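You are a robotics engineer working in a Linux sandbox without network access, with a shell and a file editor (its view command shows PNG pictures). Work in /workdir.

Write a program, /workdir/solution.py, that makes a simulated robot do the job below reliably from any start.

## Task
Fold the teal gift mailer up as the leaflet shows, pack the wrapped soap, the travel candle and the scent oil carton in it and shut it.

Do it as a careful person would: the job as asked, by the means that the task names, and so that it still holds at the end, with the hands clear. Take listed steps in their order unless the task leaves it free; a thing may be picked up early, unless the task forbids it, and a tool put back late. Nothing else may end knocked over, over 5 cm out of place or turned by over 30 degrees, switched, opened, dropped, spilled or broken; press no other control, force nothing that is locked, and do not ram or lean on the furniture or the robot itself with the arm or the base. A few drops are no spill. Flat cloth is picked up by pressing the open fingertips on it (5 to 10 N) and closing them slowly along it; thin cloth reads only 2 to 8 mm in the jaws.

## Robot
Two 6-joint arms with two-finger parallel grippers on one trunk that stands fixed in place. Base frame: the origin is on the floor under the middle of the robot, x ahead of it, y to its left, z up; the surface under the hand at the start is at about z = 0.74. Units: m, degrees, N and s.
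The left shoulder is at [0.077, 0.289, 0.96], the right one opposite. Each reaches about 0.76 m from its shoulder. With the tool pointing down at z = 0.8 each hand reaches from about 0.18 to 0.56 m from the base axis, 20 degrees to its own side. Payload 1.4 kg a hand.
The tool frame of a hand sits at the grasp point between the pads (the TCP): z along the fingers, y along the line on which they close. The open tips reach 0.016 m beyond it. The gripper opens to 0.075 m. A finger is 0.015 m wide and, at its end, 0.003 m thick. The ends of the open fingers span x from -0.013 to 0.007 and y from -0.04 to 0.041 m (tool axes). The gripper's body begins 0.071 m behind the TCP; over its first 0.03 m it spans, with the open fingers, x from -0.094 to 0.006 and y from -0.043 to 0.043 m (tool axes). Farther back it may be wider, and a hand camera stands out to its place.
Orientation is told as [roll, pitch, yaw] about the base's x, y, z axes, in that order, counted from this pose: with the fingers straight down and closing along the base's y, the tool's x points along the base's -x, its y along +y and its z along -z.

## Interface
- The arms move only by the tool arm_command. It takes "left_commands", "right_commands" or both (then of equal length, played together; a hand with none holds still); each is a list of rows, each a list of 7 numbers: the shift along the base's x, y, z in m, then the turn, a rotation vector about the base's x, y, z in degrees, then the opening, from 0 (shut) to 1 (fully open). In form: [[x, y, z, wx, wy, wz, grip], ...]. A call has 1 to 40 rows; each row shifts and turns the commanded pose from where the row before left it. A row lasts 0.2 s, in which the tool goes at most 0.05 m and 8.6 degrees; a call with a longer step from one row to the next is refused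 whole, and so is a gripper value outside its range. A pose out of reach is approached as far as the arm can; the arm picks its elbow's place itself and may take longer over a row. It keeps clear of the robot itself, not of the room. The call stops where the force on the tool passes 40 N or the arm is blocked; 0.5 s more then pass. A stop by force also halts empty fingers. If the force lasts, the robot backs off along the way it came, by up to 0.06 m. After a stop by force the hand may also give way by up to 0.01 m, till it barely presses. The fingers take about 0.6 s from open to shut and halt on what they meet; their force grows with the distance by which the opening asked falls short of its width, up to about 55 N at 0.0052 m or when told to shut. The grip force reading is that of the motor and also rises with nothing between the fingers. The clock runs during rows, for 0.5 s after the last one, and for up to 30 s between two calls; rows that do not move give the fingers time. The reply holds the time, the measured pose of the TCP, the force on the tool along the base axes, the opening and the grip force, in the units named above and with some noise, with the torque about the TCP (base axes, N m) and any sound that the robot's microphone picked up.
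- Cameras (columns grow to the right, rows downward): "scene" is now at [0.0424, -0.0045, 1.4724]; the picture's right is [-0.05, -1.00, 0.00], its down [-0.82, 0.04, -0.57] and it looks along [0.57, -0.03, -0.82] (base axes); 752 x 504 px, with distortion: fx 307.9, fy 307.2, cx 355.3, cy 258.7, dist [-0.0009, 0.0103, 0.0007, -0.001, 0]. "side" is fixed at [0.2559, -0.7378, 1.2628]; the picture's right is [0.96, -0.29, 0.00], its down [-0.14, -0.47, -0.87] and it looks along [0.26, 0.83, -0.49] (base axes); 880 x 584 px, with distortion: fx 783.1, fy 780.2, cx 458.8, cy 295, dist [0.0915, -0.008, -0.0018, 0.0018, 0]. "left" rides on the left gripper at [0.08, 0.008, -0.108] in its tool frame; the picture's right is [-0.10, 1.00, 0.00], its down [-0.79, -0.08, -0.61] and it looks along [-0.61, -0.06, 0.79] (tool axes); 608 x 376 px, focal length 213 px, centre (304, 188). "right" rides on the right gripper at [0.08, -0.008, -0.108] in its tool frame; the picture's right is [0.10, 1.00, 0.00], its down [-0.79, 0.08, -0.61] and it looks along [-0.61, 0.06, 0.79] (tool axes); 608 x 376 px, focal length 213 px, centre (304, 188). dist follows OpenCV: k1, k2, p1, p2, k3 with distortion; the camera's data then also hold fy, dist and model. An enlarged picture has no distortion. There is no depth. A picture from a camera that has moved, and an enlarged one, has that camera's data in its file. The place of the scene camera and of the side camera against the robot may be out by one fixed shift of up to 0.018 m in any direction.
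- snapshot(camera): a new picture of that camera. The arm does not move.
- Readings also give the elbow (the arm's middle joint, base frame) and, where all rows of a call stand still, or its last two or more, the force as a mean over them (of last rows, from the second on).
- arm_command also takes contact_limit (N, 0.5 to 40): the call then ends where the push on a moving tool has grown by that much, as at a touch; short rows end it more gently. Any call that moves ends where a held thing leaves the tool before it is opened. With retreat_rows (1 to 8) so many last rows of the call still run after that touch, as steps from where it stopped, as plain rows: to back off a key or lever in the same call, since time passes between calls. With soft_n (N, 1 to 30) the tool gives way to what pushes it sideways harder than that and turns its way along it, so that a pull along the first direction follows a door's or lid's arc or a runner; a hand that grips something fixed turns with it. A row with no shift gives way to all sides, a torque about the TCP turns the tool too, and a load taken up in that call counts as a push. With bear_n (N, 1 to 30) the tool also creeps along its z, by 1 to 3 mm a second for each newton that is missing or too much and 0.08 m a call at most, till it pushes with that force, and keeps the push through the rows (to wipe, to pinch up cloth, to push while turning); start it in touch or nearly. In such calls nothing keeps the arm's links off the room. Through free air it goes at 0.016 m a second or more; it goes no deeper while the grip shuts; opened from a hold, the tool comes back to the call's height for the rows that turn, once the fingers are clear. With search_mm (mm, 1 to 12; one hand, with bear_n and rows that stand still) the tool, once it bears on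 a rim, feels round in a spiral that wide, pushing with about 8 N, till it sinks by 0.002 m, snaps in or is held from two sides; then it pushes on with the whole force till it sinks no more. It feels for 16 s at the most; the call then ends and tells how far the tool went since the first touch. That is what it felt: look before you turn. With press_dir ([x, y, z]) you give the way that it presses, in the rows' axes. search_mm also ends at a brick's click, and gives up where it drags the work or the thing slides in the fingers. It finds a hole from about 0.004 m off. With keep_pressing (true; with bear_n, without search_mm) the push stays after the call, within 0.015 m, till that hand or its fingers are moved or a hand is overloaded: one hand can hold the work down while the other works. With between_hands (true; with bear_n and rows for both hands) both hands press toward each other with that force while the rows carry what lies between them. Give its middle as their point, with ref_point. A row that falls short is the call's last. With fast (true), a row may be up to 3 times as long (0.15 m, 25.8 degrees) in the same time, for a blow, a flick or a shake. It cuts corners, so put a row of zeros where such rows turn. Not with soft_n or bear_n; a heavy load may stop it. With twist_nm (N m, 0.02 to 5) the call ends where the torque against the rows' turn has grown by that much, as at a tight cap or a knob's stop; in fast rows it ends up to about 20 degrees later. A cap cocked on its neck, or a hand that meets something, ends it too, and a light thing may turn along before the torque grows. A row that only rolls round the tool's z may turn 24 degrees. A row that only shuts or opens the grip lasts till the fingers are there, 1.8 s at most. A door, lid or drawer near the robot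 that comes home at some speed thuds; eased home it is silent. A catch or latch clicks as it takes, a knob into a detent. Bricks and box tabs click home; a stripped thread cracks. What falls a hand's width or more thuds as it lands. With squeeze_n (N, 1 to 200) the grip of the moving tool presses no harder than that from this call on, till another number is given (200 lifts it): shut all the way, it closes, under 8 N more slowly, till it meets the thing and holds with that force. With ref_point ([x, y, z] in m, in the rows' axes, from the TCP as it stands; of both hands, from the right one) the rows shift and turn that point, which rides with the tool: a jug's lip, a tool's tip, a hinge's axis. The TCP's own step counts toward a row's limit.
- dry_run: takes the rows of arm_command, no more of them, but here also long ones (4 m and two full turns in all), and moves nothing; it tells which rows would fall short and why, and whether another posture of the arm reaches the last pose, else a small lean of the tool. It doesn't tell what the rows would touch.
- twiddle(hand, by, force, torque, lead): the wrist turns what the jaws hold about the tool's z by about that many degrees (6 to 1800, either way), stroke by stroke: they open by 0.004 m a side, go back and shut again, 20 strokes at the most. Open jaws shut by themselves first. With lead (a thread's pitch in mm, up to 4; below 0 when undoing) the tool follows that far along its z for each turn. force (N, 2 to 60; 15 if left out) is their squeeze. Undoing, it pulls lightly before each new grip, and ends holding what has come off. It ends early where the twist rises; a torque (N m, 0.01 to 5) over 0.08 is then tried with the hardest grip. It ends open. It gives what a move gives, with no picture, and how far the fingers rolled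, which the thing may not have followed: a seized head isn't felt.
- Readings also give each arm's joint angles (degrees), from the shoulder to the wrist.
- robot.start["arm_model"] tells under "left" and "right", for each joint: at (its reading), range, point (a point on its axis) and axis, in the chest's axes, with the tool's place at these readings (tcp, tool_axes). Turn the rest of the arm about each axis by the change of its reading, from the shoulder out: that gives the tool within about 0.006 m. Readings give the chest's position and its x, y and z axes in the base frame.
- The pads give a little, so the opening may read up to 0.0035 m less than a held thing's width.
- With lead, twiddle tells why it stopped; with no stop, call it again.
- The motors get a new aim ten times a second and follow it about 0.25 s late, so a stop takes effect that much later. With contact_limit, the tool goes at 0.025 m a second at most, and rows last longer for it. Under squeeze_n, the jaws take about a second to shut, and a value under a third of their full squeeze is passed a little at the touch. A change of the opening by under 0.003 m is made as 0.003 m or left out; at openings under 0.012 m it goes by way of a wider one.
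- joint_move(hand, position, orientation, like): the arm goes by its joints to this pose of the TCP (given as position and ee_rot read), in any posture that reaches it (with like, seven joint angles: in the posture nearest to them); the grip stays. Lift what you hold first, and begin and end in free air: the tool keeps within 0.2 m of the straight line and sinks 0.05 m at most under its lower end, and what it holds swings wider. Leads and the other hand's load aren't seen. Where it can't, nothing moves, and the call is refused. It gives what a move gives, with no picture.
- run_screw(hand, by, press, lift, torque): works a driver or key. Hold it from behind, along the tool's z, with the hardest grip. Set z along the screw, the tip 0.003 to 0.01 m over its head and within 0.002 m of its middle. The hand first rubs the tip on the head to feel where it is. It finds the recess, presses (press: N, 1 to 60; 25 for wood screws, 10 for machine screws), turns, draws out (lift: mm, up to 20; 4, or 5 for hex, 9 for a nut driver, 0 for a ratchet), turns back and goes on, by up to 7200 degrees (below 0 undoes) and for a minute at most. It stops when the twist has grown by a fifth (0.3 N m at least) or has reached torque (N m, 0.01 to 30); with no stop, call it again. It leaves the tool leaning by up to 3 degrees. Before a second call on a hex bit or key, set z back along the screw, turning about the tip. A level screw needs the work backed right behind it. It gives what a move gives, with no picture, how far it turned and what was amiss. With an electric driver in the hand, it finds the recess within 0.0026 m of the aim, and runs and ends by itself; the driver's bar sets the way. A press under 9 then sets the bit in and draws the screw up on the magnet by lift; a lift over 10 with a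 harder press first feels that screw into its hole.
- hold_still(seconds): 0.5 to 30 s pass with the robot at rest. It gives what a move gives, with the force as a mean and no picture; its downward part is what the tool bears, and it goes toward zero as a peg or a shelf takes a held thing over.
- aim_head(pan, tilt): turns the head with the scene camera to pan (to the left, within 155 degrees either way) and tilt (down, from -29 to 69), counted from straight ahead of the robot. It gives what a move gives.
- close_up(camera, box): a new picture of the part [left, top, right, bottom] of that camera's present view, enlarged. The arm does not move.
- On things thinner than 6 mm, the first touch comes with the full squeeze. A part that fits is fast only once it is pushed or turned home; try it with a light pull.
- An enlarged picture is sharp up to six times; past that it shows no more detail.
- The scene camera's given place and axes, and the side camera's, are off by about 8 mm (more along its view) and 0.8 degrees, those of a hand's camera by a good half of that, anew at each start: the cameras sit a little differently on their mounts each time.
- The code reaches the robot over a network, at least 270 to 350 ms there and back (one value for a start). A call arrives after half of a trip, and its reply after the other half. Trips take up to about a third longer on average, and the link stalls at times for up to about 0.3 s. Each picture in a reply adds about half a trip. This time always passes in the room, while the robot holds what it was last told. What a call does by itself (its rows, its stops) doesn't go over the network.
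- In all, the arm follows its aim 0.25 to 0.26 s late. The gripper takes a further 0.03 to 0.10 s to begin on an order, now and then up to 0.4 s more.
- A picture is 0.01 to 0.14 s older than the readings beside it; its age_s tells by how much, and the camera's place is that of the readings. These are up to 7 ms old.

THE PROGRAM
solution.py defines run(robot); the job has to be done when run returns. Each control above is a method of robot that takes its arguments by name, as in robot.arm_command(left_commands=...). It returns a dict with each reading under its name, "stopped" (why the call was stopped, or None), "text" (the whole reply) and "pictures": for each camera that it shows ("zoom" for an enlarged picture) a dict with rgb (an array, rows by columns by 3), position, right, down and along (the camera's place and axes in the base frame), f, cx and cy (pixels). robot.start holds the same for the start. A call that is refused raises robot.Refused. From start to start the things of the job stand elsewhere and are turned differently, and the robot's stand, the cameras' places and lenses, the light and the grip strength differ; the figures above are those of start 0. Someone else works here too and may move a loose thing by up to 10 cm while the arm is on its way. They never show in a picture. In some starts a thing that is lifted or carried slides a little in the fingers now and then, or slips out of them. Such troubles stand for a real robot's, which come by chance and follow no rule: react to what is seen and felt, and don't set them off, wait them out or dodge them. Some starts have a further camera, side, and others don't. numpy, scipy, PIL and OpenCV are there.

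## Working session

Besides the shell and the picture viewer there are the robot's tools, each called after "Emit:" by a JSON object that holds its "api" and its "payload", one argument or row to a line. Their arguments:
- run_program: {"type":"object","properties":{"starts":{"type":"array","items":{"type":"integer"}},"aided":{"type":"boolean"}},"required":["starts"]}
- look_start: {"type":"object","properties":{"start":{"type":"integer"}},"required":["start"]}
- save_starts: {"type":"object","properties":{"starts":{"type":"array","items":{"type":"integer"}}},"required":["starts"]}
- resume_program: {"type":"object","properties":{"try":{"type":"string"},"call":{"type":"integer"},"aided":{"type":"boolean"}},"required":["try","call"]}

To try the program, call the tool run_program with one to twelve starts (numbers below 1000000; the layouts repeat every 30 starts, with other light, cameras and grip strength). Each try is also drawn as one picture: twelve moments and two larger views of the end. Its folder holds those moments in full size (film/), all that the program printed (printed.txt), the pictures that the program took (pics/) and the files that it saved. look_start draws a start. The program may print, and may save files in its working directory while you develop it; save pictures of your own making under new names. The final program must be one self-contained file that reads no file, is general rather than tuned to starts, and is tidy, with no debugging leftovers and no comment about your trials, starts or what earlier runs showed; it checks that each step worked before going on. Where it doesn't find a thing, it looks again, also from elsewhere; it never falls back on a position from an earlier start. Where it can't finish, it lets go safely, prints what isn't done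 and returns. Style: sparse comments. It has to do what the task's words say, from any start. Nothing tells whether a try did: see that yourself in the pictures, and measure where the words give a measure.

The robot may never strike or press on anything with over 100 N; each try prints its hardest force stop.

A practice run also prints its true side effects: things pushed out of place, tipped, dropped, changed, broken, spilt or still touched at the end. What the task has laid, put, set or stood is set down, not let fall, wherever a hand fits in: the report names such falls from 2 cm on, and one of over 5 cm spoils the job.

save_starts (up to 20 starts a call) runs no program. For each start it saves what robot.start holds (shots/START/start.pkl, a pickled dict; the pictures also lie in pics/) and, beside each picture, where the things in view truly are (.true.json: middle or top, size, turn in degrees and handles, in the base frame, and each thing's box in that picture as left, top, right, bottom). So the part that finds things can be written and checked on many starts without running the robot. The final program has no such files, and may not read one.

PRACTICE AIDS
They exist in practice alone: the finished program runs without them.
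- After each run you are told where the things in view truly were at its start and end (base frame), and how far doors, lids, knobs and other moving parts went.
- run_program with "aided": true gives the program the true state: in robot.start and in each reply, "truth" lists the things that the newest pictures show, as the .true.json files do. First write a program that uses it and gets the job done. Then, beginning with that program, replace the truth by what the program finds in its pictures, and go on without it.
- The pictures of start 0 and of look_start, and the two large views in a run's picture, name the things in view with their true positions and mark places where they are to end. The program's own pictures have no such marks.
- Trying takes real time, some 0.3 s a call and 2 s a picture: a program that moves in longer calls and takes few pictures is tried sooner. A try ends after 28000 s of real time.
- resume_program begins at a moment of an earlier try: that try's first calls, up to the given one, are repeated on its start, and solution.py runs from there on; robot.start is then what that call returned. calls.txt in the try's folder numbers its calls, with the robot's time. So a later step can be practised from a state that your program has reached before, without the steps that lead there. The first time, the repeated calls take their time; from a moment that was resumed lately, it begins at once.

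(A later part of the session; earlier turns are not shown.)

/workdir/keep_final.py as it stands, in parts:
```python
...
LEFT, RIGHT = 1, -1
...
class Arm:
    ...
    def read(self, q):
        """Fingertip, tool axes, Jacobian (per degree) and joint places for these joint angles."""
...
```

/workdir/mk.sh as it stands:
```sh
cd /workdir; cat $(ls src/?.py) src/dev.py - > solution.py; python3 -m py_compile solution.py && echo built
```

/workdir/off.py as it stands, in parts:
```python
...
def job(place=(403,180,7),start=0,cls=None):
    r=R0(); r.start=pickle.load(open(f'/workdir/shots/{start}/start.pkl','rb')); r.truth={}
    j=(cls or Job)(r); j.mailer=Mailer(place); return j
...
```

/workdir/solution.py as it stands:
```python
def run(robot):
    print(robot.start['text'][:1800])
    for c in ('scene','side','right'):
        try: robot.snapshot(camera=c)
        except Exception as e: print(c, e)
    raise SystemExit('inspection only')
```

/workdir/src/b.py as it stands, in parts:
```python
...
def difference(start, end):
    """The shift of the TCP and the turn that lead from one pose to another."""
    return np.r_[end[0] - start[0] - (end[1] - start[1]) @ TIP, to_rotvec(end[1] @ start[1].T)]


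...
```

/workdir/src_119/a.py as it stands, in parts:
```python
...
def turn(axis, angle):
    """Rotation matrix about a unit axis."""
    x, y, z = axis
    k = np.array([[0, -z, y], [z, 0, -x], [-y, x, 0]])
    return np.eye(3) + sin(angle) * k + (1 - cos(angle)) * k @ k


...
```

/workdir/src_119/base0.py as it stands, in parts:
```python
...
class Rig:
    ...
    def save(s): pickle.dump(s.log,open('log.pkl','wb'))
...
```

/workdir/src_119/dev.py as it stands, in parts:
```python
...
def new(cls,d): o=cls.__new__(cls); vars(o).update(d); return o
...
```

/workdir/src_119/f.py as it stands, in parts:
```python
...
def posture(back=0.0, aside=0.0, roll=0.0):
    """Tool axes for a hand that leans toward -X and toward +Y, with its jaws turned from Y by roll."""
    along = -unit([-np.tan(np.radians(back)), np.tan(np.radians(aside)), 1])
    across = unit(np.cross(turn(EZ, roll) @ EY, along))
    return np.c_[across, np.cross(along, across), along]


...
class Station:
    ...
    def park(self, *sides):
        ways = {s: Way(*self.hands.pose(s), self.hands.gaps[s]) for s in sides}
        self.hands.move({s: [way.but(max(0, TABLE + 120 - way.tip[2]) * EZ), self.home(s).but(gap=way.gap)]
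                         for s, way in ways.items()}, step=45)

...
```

View /workdir/v_121.png

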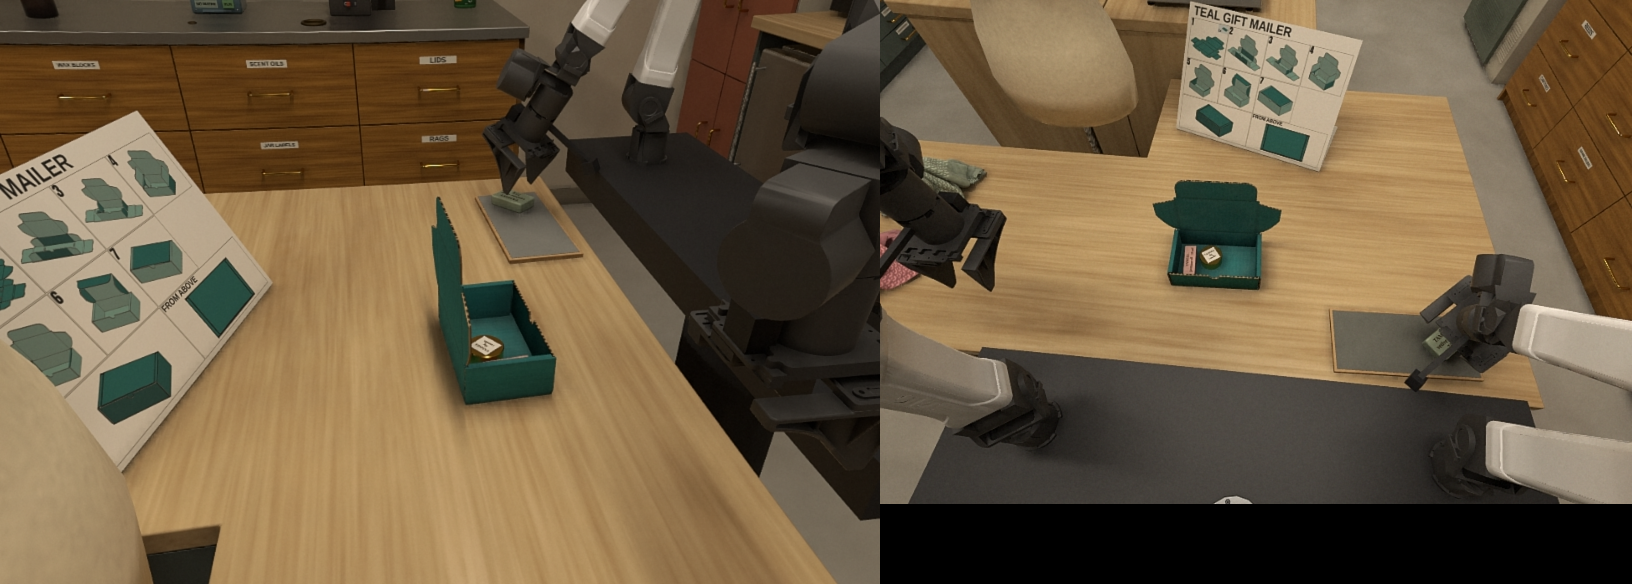

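Emit:
{"api": "resume_program", "payload": {
  "try": "119_start296",
  "call": 373
}}

```text
start 296: the program crashed; ended at 876 s after 3 calls; force stops 1, the hardest at 50 N; side effects: none; picture: runs/122_start296/film.png
truly, at the start (base frame, m): teal gift mailer middle [0.334, 0.128, 0.741], turned -126.0 degrees; wrapped soap middle [0.279, -0.395, 0.759], turned 5.0 degrees; teal gift mailer inside top [0.337, 0.126, 0.743], turned -126.0 degrees; travel candle middle [0.28, -0.305, 0.761], turned 2.0 degrees; scent oil carton middle [0.27, -0.22, 0.761], turned -3.0 degrees; teal gift mailer right outer wall middle [0.263, 0.03, 0.741], turned to -0.0 degrees (shut 90.0, open 0.0); teal gift mailer right wall top middle [0.245, 0.005, 0.741], turned to 0.0 degrees (shut 90.0, open 0.0); teal gift mailer right inner wall middle [0.227, -0.019, 0.741], turned to 0.0 degrees (shut 90.0, open 0.0); teal gift mailer right back ear middle [0.332, -0.011, 0.741], turned to 0.0 degrees (shut 90.0, open 0.0); gift goods board middle [0.276, -0.305, 0.744], turned 2.0 degrees; teal gift mailer right front ear middle [0.202, 0.083, 0.741], turned to -0.0 degrees (shut 90.0, open 0.0); teal gift mailer back wall middle [0.4, 0.081, 0.741], turned to -0.0 degrees (shut 90.0, open 0.0); teal gift mailer right lid wing middle [0.406, -0.049, 0.741], turned to 0.0 degrees (shut 90.0, open 0.0); teal gift mailer front wall middle [0.268, 0.176, 0.741], turned to 0.0 degrees (shut 90.0, open 0.0); teal gift mailer lid middle [0.465, 0.034, 0.741], turned to -0.0 degrees (shut 90.0, open 0.0); teal gift mailer left outer wall middle [0.405, 0.226, 0.741], turned to -0.0 degrees (shut 90.0, open 0.0)
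truly, at the end (base frame, m): teal gift mailer middle [0.416, 0.082, 0.741], turned -88.0 degrees; wrapped soap middle [0.281, -0.381, 0.759], turned -50.0 degrees; teal gift mailer inside top [0.42, 0.082, 0.743], turned -88.0 degrees; travel candle middle [0.427, 0.096, 0.755], turned -53.0 degrees; scent oil carton middle [0.411, 0.14, 0.755], turned 6.0 degrees; gift goods board middle [0.276, -0.305, 0.744], turned 2.0 degrees; teal gift mailer left wall top middle [0.412, 0.172, 0.796], turned to 91.3 degrees (shut 90.0, open 0.0); teal gift mailer left lid wing middle [0.468, 0.186, 0.85], turned to -1.9 degrees (shut 90.0, open 0.0); teal gift mailer left outer wall middle [0.412, 0.175, 0.769], turned to 89.5 degrees (shut 90.0, open 0.0); teal gift mailer left inner wall middle [0.412, 0.168, 0.769], turned to 87.9 degrees (shut 90.0, open 0.0); teal gift mailer front wall middle [0.362, 0.08, 0.769], turned to 89.4 degrees (shut 90.0, open 0.0); teal gift mailer tuck flap middle [0.473, 0.084, 0.925], turned to -0.0 degrees (shut 90.0, open 0.0); teal gift mailer lid middle [0.472, 0.084, 0.849], turned to -0.7 degrees (shut 90.0, open 0.0)
truly, parts that move: teal gift mailer right outer wall turns from 90 (shut) to 0 (open) degrees: -0 at the start, -0 to 89.5 on the way, 89.5 at the end; teal gift mailer right wall top turns from 90 (shut) to 0 (open) degrees: 0 at the start, 0 to 93.3 on the way, 93.3 at the end; teal gift mailer right inner wall turns from 90 (shut) to 0 (open) degrees: 0 at the start, 0 to 86 on the way, 86 at the end; teal gift mailer right back ear turns from 90 (shut) to 0 (open) degrees: 0 at the start, 0 to 0 on the way, 0 at the end; teal gift mailer right front ear turns from 90 (shut) to 0 (open) degrees: -0 at the start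, -0 to 89.5 on the way, 89.5 at the end; teal gift mailer back wall turns from 90 (shut) to 0 (open) degrees: -0 at the start, -0 to -0 on the way, -0 at the end; teal gift mailer right lid wing turns from 90 (shut) to 0 (open) degrees: 0 at the start, 0 to 0 on the way, 0 at the end; teal gift mailer front wall turns from 90 (shut) to 0 (open) degrees: 0 at the start, 0 to 89.4 on the way, 89.4 at the end
clock: 874.6
left_position: [0.2441, 0.448, 0.9353]
left_ee_rot: [-0.6, 0.9, 0.4]
left_contact_force: [-0.8, 0.0, -0.6]
left_moment: [0.02, 0.02, -0.02]
left_finger_gap: 0.06
left_finger_force: 0.2
left_joint angles: [-33.1, 2.0, 0.0, 112.9, 66.2, 90.0, -32.7]
left_elbow: [0.0849, 0.316, 1.224]
right_position: [0.2148, -0.4223, 0.9792]
right_ee_rot: [-0.9, -7.1, -7.9]
right_contact_force: [-2.0, 2.4, -2.1]
right_moment: [-0.02, -0.02, -0.02]
right_finger_gap: 0.0749
right_finger_force: 0.1
right_joint angles: [-34.5, -14.1, 0.0, 116.3, 71.1, 87.7, -26.4]
right_elbow: [0.023, -0.275, 1.2161]
right joints allow a turn about the tool's z of: [160.0, -90.0]
chest position: [-0.0002, -0.0001, 0.96]
chest axes: [[1.0, 0.0, 0.0], [0.0, 1.0, 0.0], [0.0, 0.0, 1.0]]
head pan, tilt: [6.0, 60.0]
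stops so far: 1, the hardest at 50 N
inspection only
```

Emit:
{"api": "resume_program", "payload": {
  "try": "119_start296",
  "call": 369
}}

```text
start 296: the program crashed; ended at 869 s after 3 calls; force stops 1, the hardest at 50 N; side effects: none; picture: runs/123_start296/film.png
truly, at the start (base frame, m): teal gift mailer middle [0.334, 0.128, 0.741], turned -126.0 degrees; wrapped soap middle [0.279, -0.395, 0.759], turned 5.0 degrees; teal gift mailer inside top [0.337, 0.126, 0.743], turned -126.0 degrees; travel candle middle [0.28, -0.305, 0.761], turned 2.0 degrees; scent oil carton middle [0.27, -0.22, 0.761], turned -3.0 degrees; teal gift mailer right outer wall middle [0.263, 0.03, 0.741], turned to -0.0 degrees (shut 90.0, open 0.0); teal gift mailer right wall top middle [0.245, 0.005, 0.741], turned to 0.0 degrees (shut 90.0, open 0.0); teal gift mailer right inner wall middle [0.227, -0.019, 0.741], turned to 0.0 degrees (shut 90.0, open 0.0); teal gift mailer right back ear middle [0.332, -0.011, 0.741], turned to 0.0 degrees (shut 90.0, open 0.0); gift goods board middle [0.276, -0.305, 0.744], turned 2.0 degrees; teal gift mailer right front ear middle [0.202, 0.083, 0.741], turned to -0.0 degrees (shut 90.0, open 0.0); teal gift mailer back wall middle [0.4, 0.081, 0.741], turned to -0.0 degrees (shut 90.0, open 0.0); teal gift mailer right lid wing middle [0.406, -0.049, 0.741], turned to 0.0 degrees (shut 90.0, open 0.0); teal gift mailer front wall middle [0.268, 0.176, 0.741], turned to 0.0 degrees (shut 90.0, open 0.0); teal gift mailer lid middle [0.465, 0.034, 0.741], turned to -0.0 degrees (shut 90.0, open 0.0); teal gift mailer left outer wall middle [0.405, 0.226, 0.741], turned to -0.0 degrees (shut 90.0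, open 0.0)
truly, at the end (base frame, m): teal gift mailer middle [0.416, 0.082, 0.741], turned -88.0 degrees; wrapped soap middle [0.281, -0.381, 0.759], turned -50.0 degrees; teal gift mailer inside top [0.42, 0.082, 0.743], turned -88.0 degrees; travel candle middle [0.427, 0.096, 0.755], turned -53.0 degrees; scent oil carton middle [0.411, 0.14, 0.755], turned 6.0 degrees; gift goods board middle [0.276, -0.305, 0.744], turned 2.0 degrees; teal gift mailer left wall top middle [0.412, 0.172, 0.796], turned to 91.3 degrees (shut 90.0, open 0.0); teal gift mailer left lid wing middle [0.468, 0.186, 0.85], turned to -1.9 degrees (shut 90.0, open 0.0); teal gift mailer left outer wall middle [0.412, 0.175, 0.769], turned to 89.5 degrees (shut 90.0, open 0.0); teal gift mailer right front ear middle [0.389, -0.009, 0.768], turned to 89.5 degrees (shut 90.0, open 0.0); teal gift mailer left inner wall middle [0.412, 0.168, 0.769], turned to 87.9 degrees (shut 90.0, open 0.0); teal gift mailer right wall top middle [0.42, -0.008, 0.796], turned to 93.3 degrees (shut 90.0, open 0.0); teal gift mailer right outer wall middle [0.42, -0.012, 0.769], turned to 89.5 degrees (shut 90.0, open 0.0); teal gift mailer right inner wall middle [0.42, -0.004, 0.769], turned to 86.0 degrees (shut 90.0, open 0.0); teal gift mailer right lid wing middle [0.476, -0.018, 0.85], turned to 0.0 degrees (shut 90.0, open 0.0); teal gift mailer front wall middle [0.362, 0.08, 0.769], turned to 89.4 degrees (shut 90.0, open 0.0)
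truly, parts that move: teal gift mailer right outer wall turns from 90 (shut) to 0 (open) degrees: -0 at the start, -0 to 89.5 on the way, 89.5 at the end; teal gift mailer right wall top turns from 90 (shut) to 0 (open) degrees: 0 at the start, 0 to 93.3 on the way, 93.3 at the end; teal gift mailer right inner wall turns from 90 (shut) to 0 (open) degrees: 0 at the start, 0 to 86 on the way, 86 at the end; teal gift mailer right back ear turns from 90 (shut) to 0 (open) degrees: 0 at the start, 0 to 0 on the way, 0 at the end; teal gift mailer right front ear turns from 90 (shut) to 0 (open) degrees: -0 at the start, -0 to 89.5 on the way, 89.5 at the end; teal gift mailer back wall turns from 90 (shut) to 0 (open) degrees: -0 at the start, -0 to -0 on the way, -0 at the end; teal gift mailer right lid wing turns from 90 (shut) to 0 (open) degrees: 0 at the start, 0 to 0 on the way, 0 at the end; teal gift mailer front wall turns from 90 (shut) to 0 (open) degrees: 0 at the start, 0 to 89.4 on the way, 89.4 at the end
clock: 867.6
left_position: [0.2422, 0.4483, 0.9337]
left_ee_rot: [-1.0, 0.9, 0.9]
left_contact_force: [-0.3, -0.2, -0.6]
left_moment: [0.03, 0.03, -0.01]
left_finger_gap: 0.06
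left_finger_force: 0.2
left_joint angles: [-33.6, 2.0, 0.0, 113.3, 66.0, 89.6, -32.7]
left_elbow: [0.0839, 0.316, 1.224]
right_position: [0.2523, -0.3398, 0.836]
right_ee_rot: [4.7, -28.8, -53.9]
right_contact_force: [1.2, 0.5, 0.3]
right_moment: [0.0, 0.02, 0.02]
right_finger_gap: 0.0749
right_finger_force: 0.1
right_joint angles: [-5.3, -24.0, 0.0, 159.0, 21.6, 107.8, 43.7]
right_elbow: [-0.027, -0.292, 1.2011]
right joints allow a turn about the tool's z of: [50.0, -150.0]
chest position: [-0.0002, -0.0001, 0.96]
chest axes: [[1.0, 0.0, 0.0], [0.0, 1.0, 0.0], [0.0, 0.0, 1.0]]
head pan, tilt: [6.0, 60.0]
stops so far: 1, the hardest at 50 N
inspection only
```

```bash
cd /workdir; cat src/j.py
```

```text
# ---------------------------------------------------------------- shutting

# How the hand stands (swing toward the robot, rise over the table) at each angle of a wing.
WING_STROKE = [(0, 32, 32), (35, 55, 34), (62, 70, 33), (90, 62, 32), (120, 55, 30), (160, 55, 28)]
# Tucking in: the angles of the lid and the flap, the hand's lean, the far finger's room, the push along X and down.
TUCKING = [[(42, 76, 25, 13, 0.8, 1.0), (46, 88, 28, 9, 1.8, 1.5), (48, 100, 30, 5, 2.7, 1.9),
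            (51, 109, 31, 1, 3.2, 2.2)],
           [(57, 111, 33, 0, 3.3, 2.3), (63, 111, 35, 0, 3.0, 2.3)],
           [(67, 109, 35, 0, 2.7, 2.3), (70, 107, 33, 0, 2.4, 2.3)]]


class Closer(Packer):
    catching = ()  # the wings that may have kept the lid from going down
    lid_down = False  # a fingertip has felt the lid lie on the box
    reach = 36  # how far from its crease the tuck flap is pushed

    def steady_box(self, side, out=88.0, force=21):
        """A fingertip bears on the narrow top of a side wall, out of the lid's way."""
        m, hands, spot = self.mailer, self.hands, vec(-12, out * side, 57)
        rot = self.stance(side, [(back, 35 * side) for back in (28, 22)], spot[:2], force + 2, spot[2])
        aim = way = pressing(m.at(*spot), rot)

        def miss():
            return (hands.tip(side) - way.tip) @ m.rot

        self.travel(side, way.but(10 * EZ))
        path = [aim.but(6 * EZ)]
        for _ in range(8):
            hands.move({side: path + [aim.but(-3 * EZ)]}, step=8, rest=1)
            tr(self, f'landed {miss()[1]:.1f}', side)  # dev
            if abs(miss()[1]) < 2:
                break
            path = [aim.but(7 * EZ), aim.but(m.way(0, -0.8 * miss()[1], 7))]
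            aim = path[1].but(-7 * EZ)
        else:
            raise Halted('the finger does not find the wall')
        hands.move({side: [aim.but(force=-share * force * EZ) for share in (0.35, 0.7, 1)]}, rest=1)
        tr(self, 'bearing', side)  # dev
        if np.linalg.norm(miss() / [15, 7, 12]) > 1:
            raise Halted('the finger is not on the wall')
        hands.arms[side].shift = hands.arms[side].shift - 0.85 * (miss()[2] - 1) * EZ
        del hands.goals[side]  # once unloaded it must not bear down again, as it would slip off

    def at_wing(self, side, angle, rest, clear=0.0):
        """A finger behind a wing: at first its side takes the wing's edge, later its tip pushes on."""
        name, (angles, *leans) = ('wing', side), np.array(WING_STROKE).T
        toward, rise = (np.interp(angle, angles, lean) for lean in leans)
        m, overlap = self.mailer, np.interp(angle, (0, 70, 120, 160), (13, 11, 10, 12))
        shape = m.folded({name: angle, 'lid': m.angles['lid'] + np.interp(angle, (0, 70, 100, 160), (0, 2, 0, -8))})
        push = moment(name, angle, rest) / np.interp(angle, (50, 75, 130), (48, 35, 45))
        slope = np.tan(np.radians(max(0, toward - angle)))
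        way = behind(shape, name, (160, (128.3 - overlap) * side), m.rot @ slant(side, toward, rise),
                     push, 0.8 * slope * push, clear + overlap * slope)
        return way.but(force=way.force - 0.3 * push * sin(angle) * EZ)

    def fold_wing(self, side, peak=178):
        m, rest = self.mailer, self.mailer.angles['wing', side]
        self.grip_wall(-side, 14)
        start = self.at_wing(side, rest - 8, rest, clear=10)
        self.travel(side, start.but(m.way(0, 55 * side, 25)), height=130)
        self.hands.move({side: start}, step=20)
        if self.follow(side, [self.at_wing(side, a, rest) for a in np.arange(peak, rest + 5, -20)[::-1]], 2.5) > 16:
            raise Halted('the wing does not go round')
        tr(self, 'peak', side, -side, fresh=True)  # dev
        ways = [self.at_wing(side, angle, 100, clear) for angle, clear in ((150, 0), (125, 0), (100, 3), (80, 10))]
        self.hands.move({side: ways + [ways[-1].but(m.way(-20, 70 * side, 30))]}, step=10)
        self.withdraw(-side)
        m.angles['wing', side], self.catching = 97, [s for s in self.catching if s != side]

    def best_hand(self, asides, ways):
        """The hand, and its lean to its own side, that get through ways(lean) most easily."""
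        def ease(option):
            side, aside = option
            return min(*map(self.hands.arms[side].margin, ways(aside)), 20 - abs(aside) / 6)

        return max(((side, side * aside) for side in SIDES for aside in asides), key=ease)

    def on_tuck(self, lid, angle, aside, gap=0.0, push=0.0, lid_rest=0.0):
        """Jaws astride the tuck flap, come from its free edge."""
        m, side = self.mailer, np.sign(aside)
        axes, shift = m.folded({'lid': lid, 'tuck': angle}).frames()['tuck']
        rot = axes @ turn(EY, 90) @ posture(0, aside, -90 * side)
        return Way(axes @ vec(226.3, 25 * side, CARD / 2) + shift, rot, gap,
                   (push + moment('lid', -lid, -lid_rest)) / 104 * m.way(cos(lid), 0, sin(lid)), m.way(0, -push, 0))

    def fold_tuck(self, peak=126, back=-42):
        """Crease the tuck flap, bending the lid back as far as the wrist needs it."""
        m, hands, lid, rest = self.mailer, self.hands, self.mailer.angles['lid'], self.mailer.angles['tuck']
        side, aside = self.best_hand(
            (30, 42, 54), lambda a: [self.on_tuck(lid, rest, a), self.on_tuck(back, peak, a, push=160)])
        after, lid_after = max(rest, rest_after(peak)), -rest_after(-back)
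        self.steady_box(-side)
        around = self.on_tuck(lid, rest, aside, gap=60, lid_rest=lid)
        self.travel(side, around.but(m.way(0, 85 * side, 5)), height=150)
        hands.move({side: around}, step=15)
        hands.move({side: around.but(gap=0)}, squeeze_n=30, rest=5)
        tr(self, f'astride {hands.gap(side):.1f}', side, -side, fresh=True)  # dev
        if not 1 < hands.gap(side) < 6:
            raise Halted('the tuck flap is not in the jaws')
        hands.move({side: [self.on_tuck(b, a, aside, push=moment('tuck', a, rest))
                           for b, a in np.linspace((lid, rest), (back, peak), 7)[1:]]}, step=10, rest=2)
        tr(self, f'tuck {hands.gap(side):.1f}', side, fresh=True)  # dev
        ways = [self.on_tuck(b, a, aside, 0, moment('tuck', a, after), lid_after)
                for b, a in np.linspace((back, peak), (lid_after, after), 4)]
        hands.move({side: ways}, step=12)
        tr(self, 'eased', side, fresh=True)  # dev
        around = ways[-1].but(gap=40)
        hands.move({side: [around] * 3 + [around.but(m.way(0, 100 * side, 5))]}, step=15, squeeze_n=200)
        self.withdraw(-side)
        m.angles.update(lid=lid_after, tuck=after)

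    def fork(self, lean):
        """The left hand's axes with its jaws along X, come from the left."""
        return self.mailer.rot @ turn(EY, -lean) @ posture(0, 42, -90)

    def on_lid(self, lid, force=0.0, lean=-10, gap=42, reach=71):
        """The far fingertip on the lid."""
        rot = self.fork(lean)
        way = behind(self.mailer.folded({'back': 90, 'lid': lid}), 'lid', (108.7 + reach, -22), rot, force)
        return way.but(-gap / 2 * rot[:, 1], gap=gap, moment=np.cross(gap / 2 * rot[:, 1], way.force))

    def crease_lid(self, peak=60):
        """Bend the lid down a good way. It comes back half of it, and then is springy enough to bear the tucking."""
        m, rest = self.mailer, self.mailer.angles['lid']
        self.steady_box(RIGHT)

        def at(lid, rest=rest):
            return self.on_lid(lid, moment('lid', lid, rest) / 72, lean=6, gap=0, reach=81)

        self.travel(LEFT, at(rest - 16).but(m.way(0, 150, 0)), height=130)
        self.hands.move({LEFT: at(rest - 16)}, step=20)
        if self.follow(LEFT, [at(lid) for lid in np.arange(peak, rest + 4, -14)[::-1]], 3, 0.07) > 16:
            self.catching = SIDES
            raise Halted('the lid does not go down')
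        easing = [at(lid, 30) for lid in (48, 36, 24, 12)]
        self.hands.move({LEFT: easing + [at(12).but(70 * EZ, force=0 * EZ)]}, step=15)
        self.withdraw(RIGHT)
        m.angles['lid'] = 33

    def over_corner(self, lid, tuck, lean, room, along=0.0, down=0.0):
        """The near fingertip on the tuck flap and the far one over the lid."""
        m, rot, reach = self.mailer, self.fork(lean), self.reach
        axes, shift = m.folded({'back': 90, 'lid': lid, 'tuck': tuck}).frames()['tuck']
        gap = min(64, (reach * sin(tuck) + 2) / cos(lid - lean) + room)
        return pressing(axes @ vec(212.3 + reach, -22, 0) + shift, rot).but(
            gap / 2 * rot[:, 1], gap=gap, force=m.way(along, 0, -down))

    def press_home(self):
        m, hands = self.mailer, self.hands
        hands.move({LEFT: [self.on_lid(91, force) for force in (7, 12, 17)]}, step=8, rest=1)
        tr(self, f'pressed {hands.tip(LEFT)[2] - self.on_lid(91).tip[2]:.1f}', LEFT, RIGHT, fresh=True)  # dev
        self.lid_down = hands.tip(LEFT)[2] < self.on_lid(85).tip[2]
        self.lift_off(LEFT, height=70)
        m.angles.update(lid=90, tuck=88)

    def flap_outside(self):
        """Whether the tuck flap hides the cut edge of the front wall from the head's camera."""
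        m, view = self.mailer, self.picture_of(self.mailer)
        across = [[m.at(x, y, 55.5) for x in np.arange(-60, -48, 0.4)] for y in range(-68, -44, 2)]
        hidden = sample(view.teal, view.project(np.array(across)), 0).all(1).mean()
        say('   hidden', hidden)  # dev
        return hidden > 0.5

    def tuck_in(self):
        """Bring the lid down with the tuck flap bent in, so that it passes inside the front wall."""
        m, hands = self.mailer, self.hands
        lid, rest = m.angles['lid'] + m.angles['back'] - 90, m.angles['tuck']
        self.steady_box(RIGHT, 89.5)
        self.travel(LEFT, self.over_corner(lid, rest, 22, 28).but(14 * EZ), height=180)
        hands.move({LEFT: self.over_corner(lid + 3, rest + 2, 22, 22)}, step=10)
        for stage in TUCKING:
            ways = [self.over_corner(max(step[0], lid + 3), *step[1:]) for step in stage if step[1] > rest + 4]
            lag = self.follow(LEFT, ways, 3, 0.06, near=4)
            tr(self, f'stage {lag:.1f}', LEFT, fresh=True)  # dev
            if lag > 10 or self.flap_outside():
                way = Way(*hands.pose(LEFT), 66)
                slipped_off = m.local(way.tip)[0] > m.local(ways[-1].tip)[0] + 6
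                self.reach = np.clip(self.reach + (-4 if slipped_off else 3), 28, 42)
                hands.move({LEFT: [way.but(m.way(-8, 0, 5))] * 2 + [way.but(m.way(-14, 0, 45))]}, step=8)
                raise Halted('the tuck flap does not go in')
        hands.move({LEFT: self.on_lid(71, 3.5, 14)}, step=8, rest=1)
        tr(self, 'over', LEFT, RIGHT, fresh=True)  # dev
        self.withdraw(RIGHT)  # its fingertip would bend the wing in
        hands.move({LEFT: self.on_lid(75, 4.5)}, step=8, rest=1)
        tr(self, 'over', LEFT, fresh=True)  # dev
        self.press_home()

    def press_lid(self):
        self.travel(LEFT, self.on_lid(80).but(35 * EZ), height=150)
        self.press_home()

    def look_at_lid(self):
        """From above, a shut lid has the outline of a half open one, so the right hand looks at it from aside."""
        m = self.mailer
        poses = [m.rot @ slant(RIGHT, toward, rise) for rise in (26, 34) for toward in (35, 20, 50)]
        self.travel(RIGHT, self.easiest(RIGHT, [Way(m.at(0, 0, 60) - rot @ vec(-20, 0, 210), rot, FULL_GAP)
                                                for rot in poses], lambda way: [way]), height=150)
        view = self.hand_view(RIGHT)
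        self.park(RIGHT)
        dev_keep(self, view, m, m, ['lid', 'tuck'])  # dev
        m.angles['lid'], m.angles['tuck'] = read_lid(m, view)
        say('  lid', m.angles['lid'], m.angles['tuck'])  # dev
```

```bash
cd /workdir && cp keep_final.py solution.py && cat > t40.py <<'E'
exec(open('off.py').read())
j=job(); a=j.hands.arms[RIGHT]
for q in ([-10.3,-10.9,160.7,3.7,106.8,38.7],[-5.3,-24,159,21.6,107.8,43.7]):
    tip,rot,_,P=a.read(np.array(q))
    body=[tip+rot@p for p in ([105,0,-140],[-42,0,-110],[-42,0,-210])]+[P[3]]
    print(tip,np.array(body),[max(p[0]-140,p[2]-880)-r for p,r in zip(body,(25,65,40,45))],np.linalg.norm(body[0]-P[1])-75)
    print(P)
print(a.range)
E
python3 t40.py; python3 - <<'E'
from PIL import Image
import glob
f=sorted(glob.glob('/workdir/runs/123_start296/pics/*.png')); print(f)
a=Image.open([x for x in f if 'side' in x][-1]).crop((400,0,800,300)).resize((800,600)); b=Image.open('/workdir/runs/121_start296/pics/397_side.png').crop((400,0,800,300)).resize((800,600))
o=Image.new('RGB',(1600,600)); o.paste(b,(0,0)); o.paste(a,(800,0)); o.save('/workdir/v_123.png')
E
```

```text
[ 281.8 -368.5  793.9] [[ 177.6 -244.6  860.3]
 [ 262.3 -358.2  909.6]
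 [ 225.4 -322.1  995.2]
 [ 202.9 -325.8 1037.5]] [np.float64(12.631358357496538), np.float64(57.29924837678999), np.float64(75.24305971719343), np.float64(112.49878412377325)] 76.50403126480484
[[  60.1 -299.9  919. ]
 [  79.8 -303.5  959.9]
 [  30.6 -294.5 1219.1]
 [ 202.9 -325.8 1037.5]
 [ 270.2 -338.1  988.9]
 [ 248.4 -344.5  941. ]]
[ 259.2 -346.9  823. ] [[ 156.2 -225.   894.8]
 [ 242.5 -339.4  939.3]
 [ 207.7 -305.4 1026.7]
 [ 187.9 -311.7 1070.2]] [np.float64(-8.80912756515167), np.float64(37.538043936174745), np.float64(106.69497242010789), np.float64(145.17964347628163)] 51.152605444307326
[[  60.1 -299.9  919. ]
 [  80.1 -301.7  959.9]
 [ -26.9 -291.8 1201. ]
 [ 187.9 -311.7 1070.2]
 [ 253.2 -317.8 1018. ]
 [ 229.4 -326.4  971.4]]
[[-148.  173.]
 [ -88.  118.]
 [   2.  175.]
 [ -88.   88.]
 [   2.  178.]
 [-118.  118.]]
['/workdir/runs/123_start296/pics/425_scene.png', '/workdir/runs/123_start296/pics/426_side.png', '/workdir/runs/123_start296/pics/427_right.png']
```

View /workdir/v_123.png

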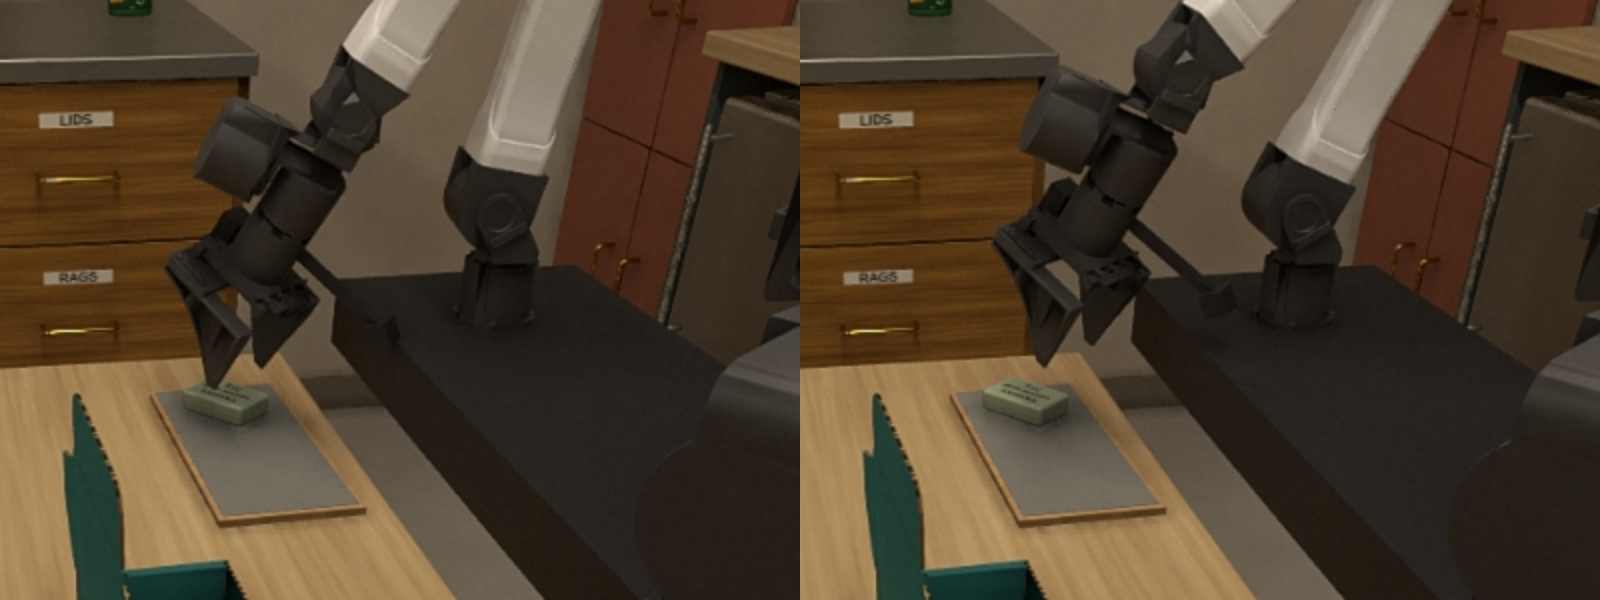

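```bash
cd /workdir && sh mk.sh <<'E'
def run(robot):
    j=Job(robot); h=j.hands
    def first(side,way,d,n=34,step=4):
        a=h.arms[side]; ws=[way.but(120*EZ)]+[way.but(k*step*d) for k in range(n)]
        poses=[h.told[side]]+[a.read(a.aim(w)[1])[:2] for w in ws]
        rows=[[*(difference(p,q)/[1e3,1e3,1e3,1,1,1]).tolist(),1.0] for p,q in zip(poses,poses[1:])]
        t=robot.dry_run(**{NAME[side]+'_commands':rows})['text']
        m=re.findall(r'rows? (\d+)[^;]*body',t)
        if not m: return 'free '+t[:60]
        tip,rot=poses[int(m[0])]; q=a.aim(ws[int(m[0])-1])[1]
        return f'row {m[0]} cam {(tip+rot@[105,0,-140]).round()} body {(tip+rot@[-42,0,-110]).round()} wrist {(tip+rot@[-42,0,-210]).round()} elbow {q[2]:.0f}'
    j.park(*SIDES)
    for y in (-380,-200):
        for hd in (-80,-50,-20,0,30):
            for lean in (31,39):
                rot=turn(EZ,hd)@posture(lean); c=rot@[105,0,-140]
                print('x',y,hd,lean,first(RIGHT,Way((260-c[0],y,756),rot),-EX))
    for x in (130,160,175,185):
        rot=turn(EZ,-50)@posture(31); c=rot@[105,0,-140]
        print('z',x,first(RIGHT,Way((x-c[0],-280,940-c[2]),rot),-EZ))
    for lean in (0,10,20):
        rot=posture(lean); c=rot@[105,0,-140]
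        print('x',lean,first(RIGHT,Way((230-c[0],-150,756),rot),-EX))
    raise SystemExit('inspection only')
E
```

```text
built
```

Emit:
{"api": "resume_program", "payload": {
  "try": "119_start296",
  "call": 1
}}

```text
start 296: the program crashed; ended at 16 s after 28 calls; force stops 0; side effects: none; picture: runs/124_start296/film.png
truly, at the start (base frame, m): teal gift mailer middle [0.334, 0.128, 0.741], turned -126.0 degrees; wrapped soap middle [0.279, -0.395, 0.759], turned 5.0 degrees; teal gift mailer inside top [0.337, 0.126, 0.743], turned -126.0 degrees; travel candle middle [0.28, -0.305, 0.761], turned 2.0 degrees; scent oil carton middle [0.27, -0.22, 0.761], turned -3.0 degrees; teal gift mailer right outer wall middle [0.263, 0.03, 0.741], turned to -0.0 degrees (shut 90.0, open 0.0); teal gift mailer right wall top middle [0.245, 0.005, 0.741], turned to 0.0 degrees (shut 90.0, open 0.0); teal gift mailer right inner wall middle [0.227, -0.019, 0.741], turned to 0.0 degrees (shut 90.0, open 0.0); teal gift mailer right back ear middle [0.332, -0.011, 0.741], turned to 0.0 degrees (shut 90.0, open 0.0); gift goods board middle [0.276, -0.305, 0.744], turned 2.0 degrees; teal gift mailer right front ear middle [0.202, 0.083, 0.741], turned to -0.0 degrees (shut 90.0, open 0.0); teal gift mailer back wall middle [0.4, 0.081, 0.741], turned to -0.0 degrees (shut 90.0, open 0.0); teal gift mailer right lid wing middle [0.406, -0.049, 0.741], turned to 0.0 degrees (shut 90.0, open 0.0); teal gift mailer front wall middle [0.268, 0.176, 0.741], turned to 0.0 degrees (shut 90.0, open 0.0); teal gift mailer lid middle [0.465, 0.034, 0.741], turned to -0.0 degrees (shut 90.0, open 0.0); teal gift mailer left outer wall middle [0.405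, 0.226, 0.741], turned to -0.0 degrees (shut 90.0, open 0.0)
truly, at the end (base frame, m): teal gift mailer middle [0.334, 0.128, 0.741], turned -126.0 degrees; wrapped soap middle [0.279, -0.395, 0.759], turned 5.0 degrees; teal gift mailer inside top [0.337, 0.126, 0.743], turned -126.0 degrees; travel candle middle [0.28, -0.305, 0.761], turned 2.0 degrees; scent oil carton middle [0.27, -0.22, 0.761], turned -3.0 degrees; gift goods board middle [0.276, -0.305, 0.744], turned 2.0 degrees; teal gift mailer left front ear middle [0.335, 0.267, 0.741], turned to -0.0 degrees (shut 90.0, open 0.0); teal gift mailer left inner wall middle [0.441, 0.276, 0.741], turned to 0.0 degrees (shut 90.0, open 0.0); teal gift mailer left wall top middle [0.423, 0.252, 0.741], turned to 0.0 degrees (shut 90.0, open 0.0); teal gift mailer left outer wall middle [0.405, 0.226, 0.741], turned to -0.0 degrees (shut 90.0, open 0.0); teal gift mailer front wall middle [0.268, 0.176, 0.741], turned to 0.0 degrees (shut 90.0, open 0.0); teal gift mailer left back ear middle [0.465, 0.173, 0.741], turned to 0.0 degrees (shut 90.0, open 0.0); teal gift mailer right front ear middle [0.202, 0.083, 0.741], turned to -0.0 degrees (shut 90.0, open 0.0); teal gift mailer right inner wall middle [0.227, -0.019, 0.741], turned to 0.0 degrees (shut 90.0, open 0.0); teal gift mailer right lid wing middle [0.406, -0.049, 0.741], turned to 0.0 degrees (shut 90.0, open 0.0)
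truly, parts that move: teal gift mailer right outer wall turns from 90 (shut) to 0 (open) degrees: -0 at the start, -0 to -0 on the way, -0 at the end; teal gift mailer right wall top turns from 90 (shut) to 0 (open) degrees: 0 at the start, 0 to 0 on the way, 0 at the end; teal gift mailer right inner wall turns from 90 (shut) to 0 (open) degrees: 0 at the start, 0 to 0 on the way, 0 at the end; teal gift mailer right back ear turns from 90 (shut) to 0 (open) degrees: 0 at the start, 0 to 0 on the way, 0 at the end; teal gift mailer right front ear turns from 90 (shut) to 0 (open) degrees: -0 at the start, -0 to -0 on the way, -0 at the end; teal gift mailer back wall turns from 90 (shut) to 0 (open) degrees: -0 at the start, -0 to -0 on the way, -0 at the end; teal gift mailer right lid wing turns from 90 (shut) to 0 (open) degrees: 0 at the start, 0 to 0 on the way, 0 at the end; teal gift mailer front wall turns from 90 (shut) to 0 (open) degrees: 0 at the start, 0 to 0 on the way, 0 at the end
20.  822.] body [ 225. -360.  872.] wrist [ 216. -309.  958.] elbow 164
x -380 -80 39 row 17 cam [ 200. -213.  799.] body [ 223. -344.  868.] wrist [ 212. -282.  946.] elbow 164
x -380 -50 31 row 24 cam [ 172. -256.  822.] body [ 263. -364.  872.] wrist [ 230. -325.  958.] elbow 163
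x -380 -50 39 row 24 cam [ 172. -250.  799.] body [ 258. -352.  868.] wrist [ 217. -304.  946.] elbow 168
x -380 -20 31 row 26 cam [ 164. -325.  822.] body [ 297. -373.  872.] wrist [ 249. -355.  958.] elbow 158
x -380 -20 39 row 26 cam [ 164. -322.  799.] body [ 289. -367.  868.] wrist [ 230. -346.  946.] elbow 165
x -380 0 31 row 28 cam [ 156. -380.  822.] body [ 297. -380.  872.] wrist [ 246. -380.  958.] elbow 157
x -380 0 39 row 28 cam [ 156. -380.  799.] body [ 289. -380.  868.] wrist [ 226. -380.  946.] elbow 163
x -380 30 31 free every row is in reach
x -380 30 39 free every row is in reach
x -200 -80 31 row 17 cam [198. -55. 850.] body [ 230. -200.  874.] wrist [ 224. -165.  967.] elbow 146
x -200 -80 39 row 18 cam [191. -54. 846.] body [ 228. -196.  874.] wrist [ 221. -159.  966.] elbow 146
x -200 -50 31 row 24 cam [172. -76. 822.] body [ 263. -184.  872.] wrist [ 230. -145.  958.] elbow 145
x -200 -50 39 row 24 cam [172. -70. 799.] body [ 258. -172.  868.] wrist [ 217. -124.  946.] elbow 143
x -200 -20 31 row 26 cam [ 164. -145.  822.] body [ 297. -193.  872.] wrist [ 249. -175.  958.] elbow 150
x -200 -20 39 row 26 cam [ 164. -142.  799.] body [ 289. -187.  868.] wrist [ 230. -166.  946.] elbow 154
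x -200 0 31 row 28 cam [ 156. -200.  822.] body [ 297. -200.  872.] wrist [ 246. -200.  958.] elbow 155
x -200 0 39 row 28 cam [ 156. -200.  799.] body [ 289. -200.  868.] wrist [ 226. -200.  946.] elbow 160
x -200 30 31 row 28 cam [ 156. -281.  822.] body [ 279. -210.  872.] wrist [ 234. -236.  958.] elbow 161
x -200 30 39 row 28 cam [ 156. -285.  799.] body [ 271. -218.  868.] wrist [ 217. -250.  946.] elbow 168
z 130 row 19 cam [ 130. -156.  872.] body [ 221. -264.  922.] wrist [ 188. -225. 1008.] elbow 159
z 160 row 21 cam [ 160. -156.  864.] body [ 251. -264.  914.] wrist [ 218. -225. 1000.] elbow 155
z 175 row 23 cam [ 175. -156.  856.] body [ 266. -264.  906.] wrist [ 233. -225.  992.] elbow 154
z 185 free every row is in reach
x 0 free every row is in reach
x 10 row 24 cam [ 142. -150.  876.] body [ 292. -150.  872.] wrist [ 275. -150.  970.] elbow 138
x 20 row 20 cam [ 158. -150.  852.] body [ 306. -150.  874.] wrist [ 272. -150.  968.] elbow 140
inspection only
```

```bash
cd /workdir && cp keep_final.py solution.py; head -3 runs/124_start296/printed.txt; cat t17.py; cat ed.py; cat fin.sh; cat s.py; grep -n "margin" src/?.py | grep -v "^src/[bi].py" | cut -c1-170
```

```text
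x -380 -80 31 row 17 cam [ 200. -220.  822.] body [ 225. -360.  872.] wrist [ 216. -309.  958.] elbow 164
x -380 -80 39 row 17 cam [ 200. -213.  799.] body [ 223. -344.  868.] wrist [ 212. -282.  946.] elbow 164
x -380 -50 31 row 24 cam [ 172. -256.  822.] body [ 263. -364.  872.] wrist [ 230. -325.  958.] elbow 163
from mock import *
from lay import things
from t3 import board
import time,off
from multiprocessing import Pool
def one(s):
    st=pickle.load(open(f'shots/{s}/start.pkl','rb')); v=View(st['pictures']['scene']); T=things(s); t=T['teal gift mailer']
    p=(1e3*t['centre'][0],1e3*t['centre'][1],wrap(t['yaw']+90,180)); j=mock(p); j.table=Table(v,j.mailer)
    bare=1-filled([(board(s)[:,::-1]-MAP_CORNER[::-1])/CELL],(350,350)); j.table.room=CELL*cv2.distanceTransform(bare,cv2.DIST_L2,5)
    r=j.route(FOLDING_PLACES,16)
    if r: j.mailer.place=r[-1].copy()
    out=f'{s} {j.mailer.place.astype(int)}'
    j.mailer.angles.update(BOX); r=j.route(PACKING_PLACES,45)
    if r: j.mailer.place=r[-1].copy()
    m=j.mailer; out+=f' {m.place.astype(int)}'; arm=j.hands.arms[RIGHT]; card=m.surface()
    for g in j.goods:
        t=T[g.name]; g.foot=vec(1e3*t['centre'][0],1e3*t['centre'][1],749); g.heading=t['yaw']
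        out+=f' | {m.local(g.foot)[:2].astype(int)}'; j.hands.g=g.size[1]; g.shows_in=lambda v:True; j.hand_view=lambda s:None; off.dev_hand=lambda *a:None
        for n in range(4):
            said=[]; off.say=lambda *a:said.append(a); j.hands.log.clear()
            do(j,'pack',j.pack,g); w=min(arm.margin(x[2],card) for x in j.hands.log if m.local(x[2].tip)[1]<-100)
            p=[a for a in said if a[0].strip() in('pull','turn')]
            if not p: out+=f' ok{w:.0f}'; break
            p=p[0]
            if 'pull' in p[0]: g.foot=g.foot-p[1]*(turn(EZ,p[2])@EX); out+=f' pull{p[1]}/{w:.0f}'
            else: out+=f' turn{wrap(p[2]-p[1],180):.0f},{p[3]}/{w:.0f}'; g.heading=p[2]
    return out
if __name__=='__main__':
    with Pool(2) as P:
        for r in P.imap(one,range(30)): print(r)
def sub(f,a,b,n=1):
    s=open('/workdir/src/'+f).read(); assert s.count(a)>=1,(f,a); open('/workdir/src/'+f,'w').write(s.replace(a,b) if n==0 else s.replace(a,b,n))
def cut(f,a,b,new):
    s=open('/workdir/src/'+f).read(); i=s.index(a); k=s.index(b,i) if b else len(s); open('/workdir/src/'+f,'w').write(s[:i]+new+s[k:])
cd /workdir; cat src/?.py | grep -v '# dev$' | sed 's/except Halted as why:$/except Halted:/' | python3 -c "
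import sys,re
s=sys.stdin.read(); s=re.sub(r'\n+(# -{20,})',r'\n\n\n\1',s); print(s.rstrip())" > solution.py; python3 -m py_compile solution.py && echo final built; python3 -m pyflakes solution.py 2>/dev/null
import sys,glob,re
for d in sorted(glob.glob(f'runs/{sys.argv[1]}*')):
    L=open(d+'/printed.txt').read().splitlines(); out=[]
    for l in L:
        if l.startswith('=='): w=l.split(); out.append(f'{w[1]}@{w[3]}')
        elif 'HALTED' in l: out.append('['+l.strip()[7:70]+']')
        elif l.startswith(('Not done','The mailer','END','GIVEUP','Trace')) or 'Error' in l: out.append('\n   '+l[:170])
        elif l.startswith('   posture'): out.append('<p'+l.split()[-1]+'>')
    print(d[5:],' '.join(out),'t=',(re.findall(r't=(\d+)',' '.join(L)) or [0])[-1])
src/f.py:124:            if arm.margin(Way(tip, rot)) > 5:
src/g.py:34:def first_fit(options, margin):
src/g.py:35:    """The first option with a good margin of reach, or else the best one."""
src/g.py:38:        best = max(best, (margin(option), option), key=lambda pair: pair[0])
src/g.py:50:        return first_fit(options, lambda option: min(map(self.hands.arms[side].margin, ways(option))))
src/g.py:164:                   key=lambda s: min(self.hands.arms[s].margin(self.on_wall(s, p, 36)) for p in (route[0], route[-1])))
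src/g.py:176:        def margin(side, lean):
src/g.py:178:            return min(self.hands.arms[side].margin(way, Mailer(place, self.mailer.angles).surface())
src/g.py:182:        paths = {s: ways(s, first_fit(leans, lambda lean: margin(s, lean)), route) for s in SIDES}
src/h.py:157:        def margin(option):
src/h.py:159:            return min(self.hands.arms[hand].margin(pressing(
src/h.py:163:        hand, lean = first_fit([(hand, lean) for lean in edges for hand in (side, -side)], margin)
src/j.py:74:            return min(*map(self.hands.arms[side].margin, ways(aside)), 20 - abs(aside) / 6)
```

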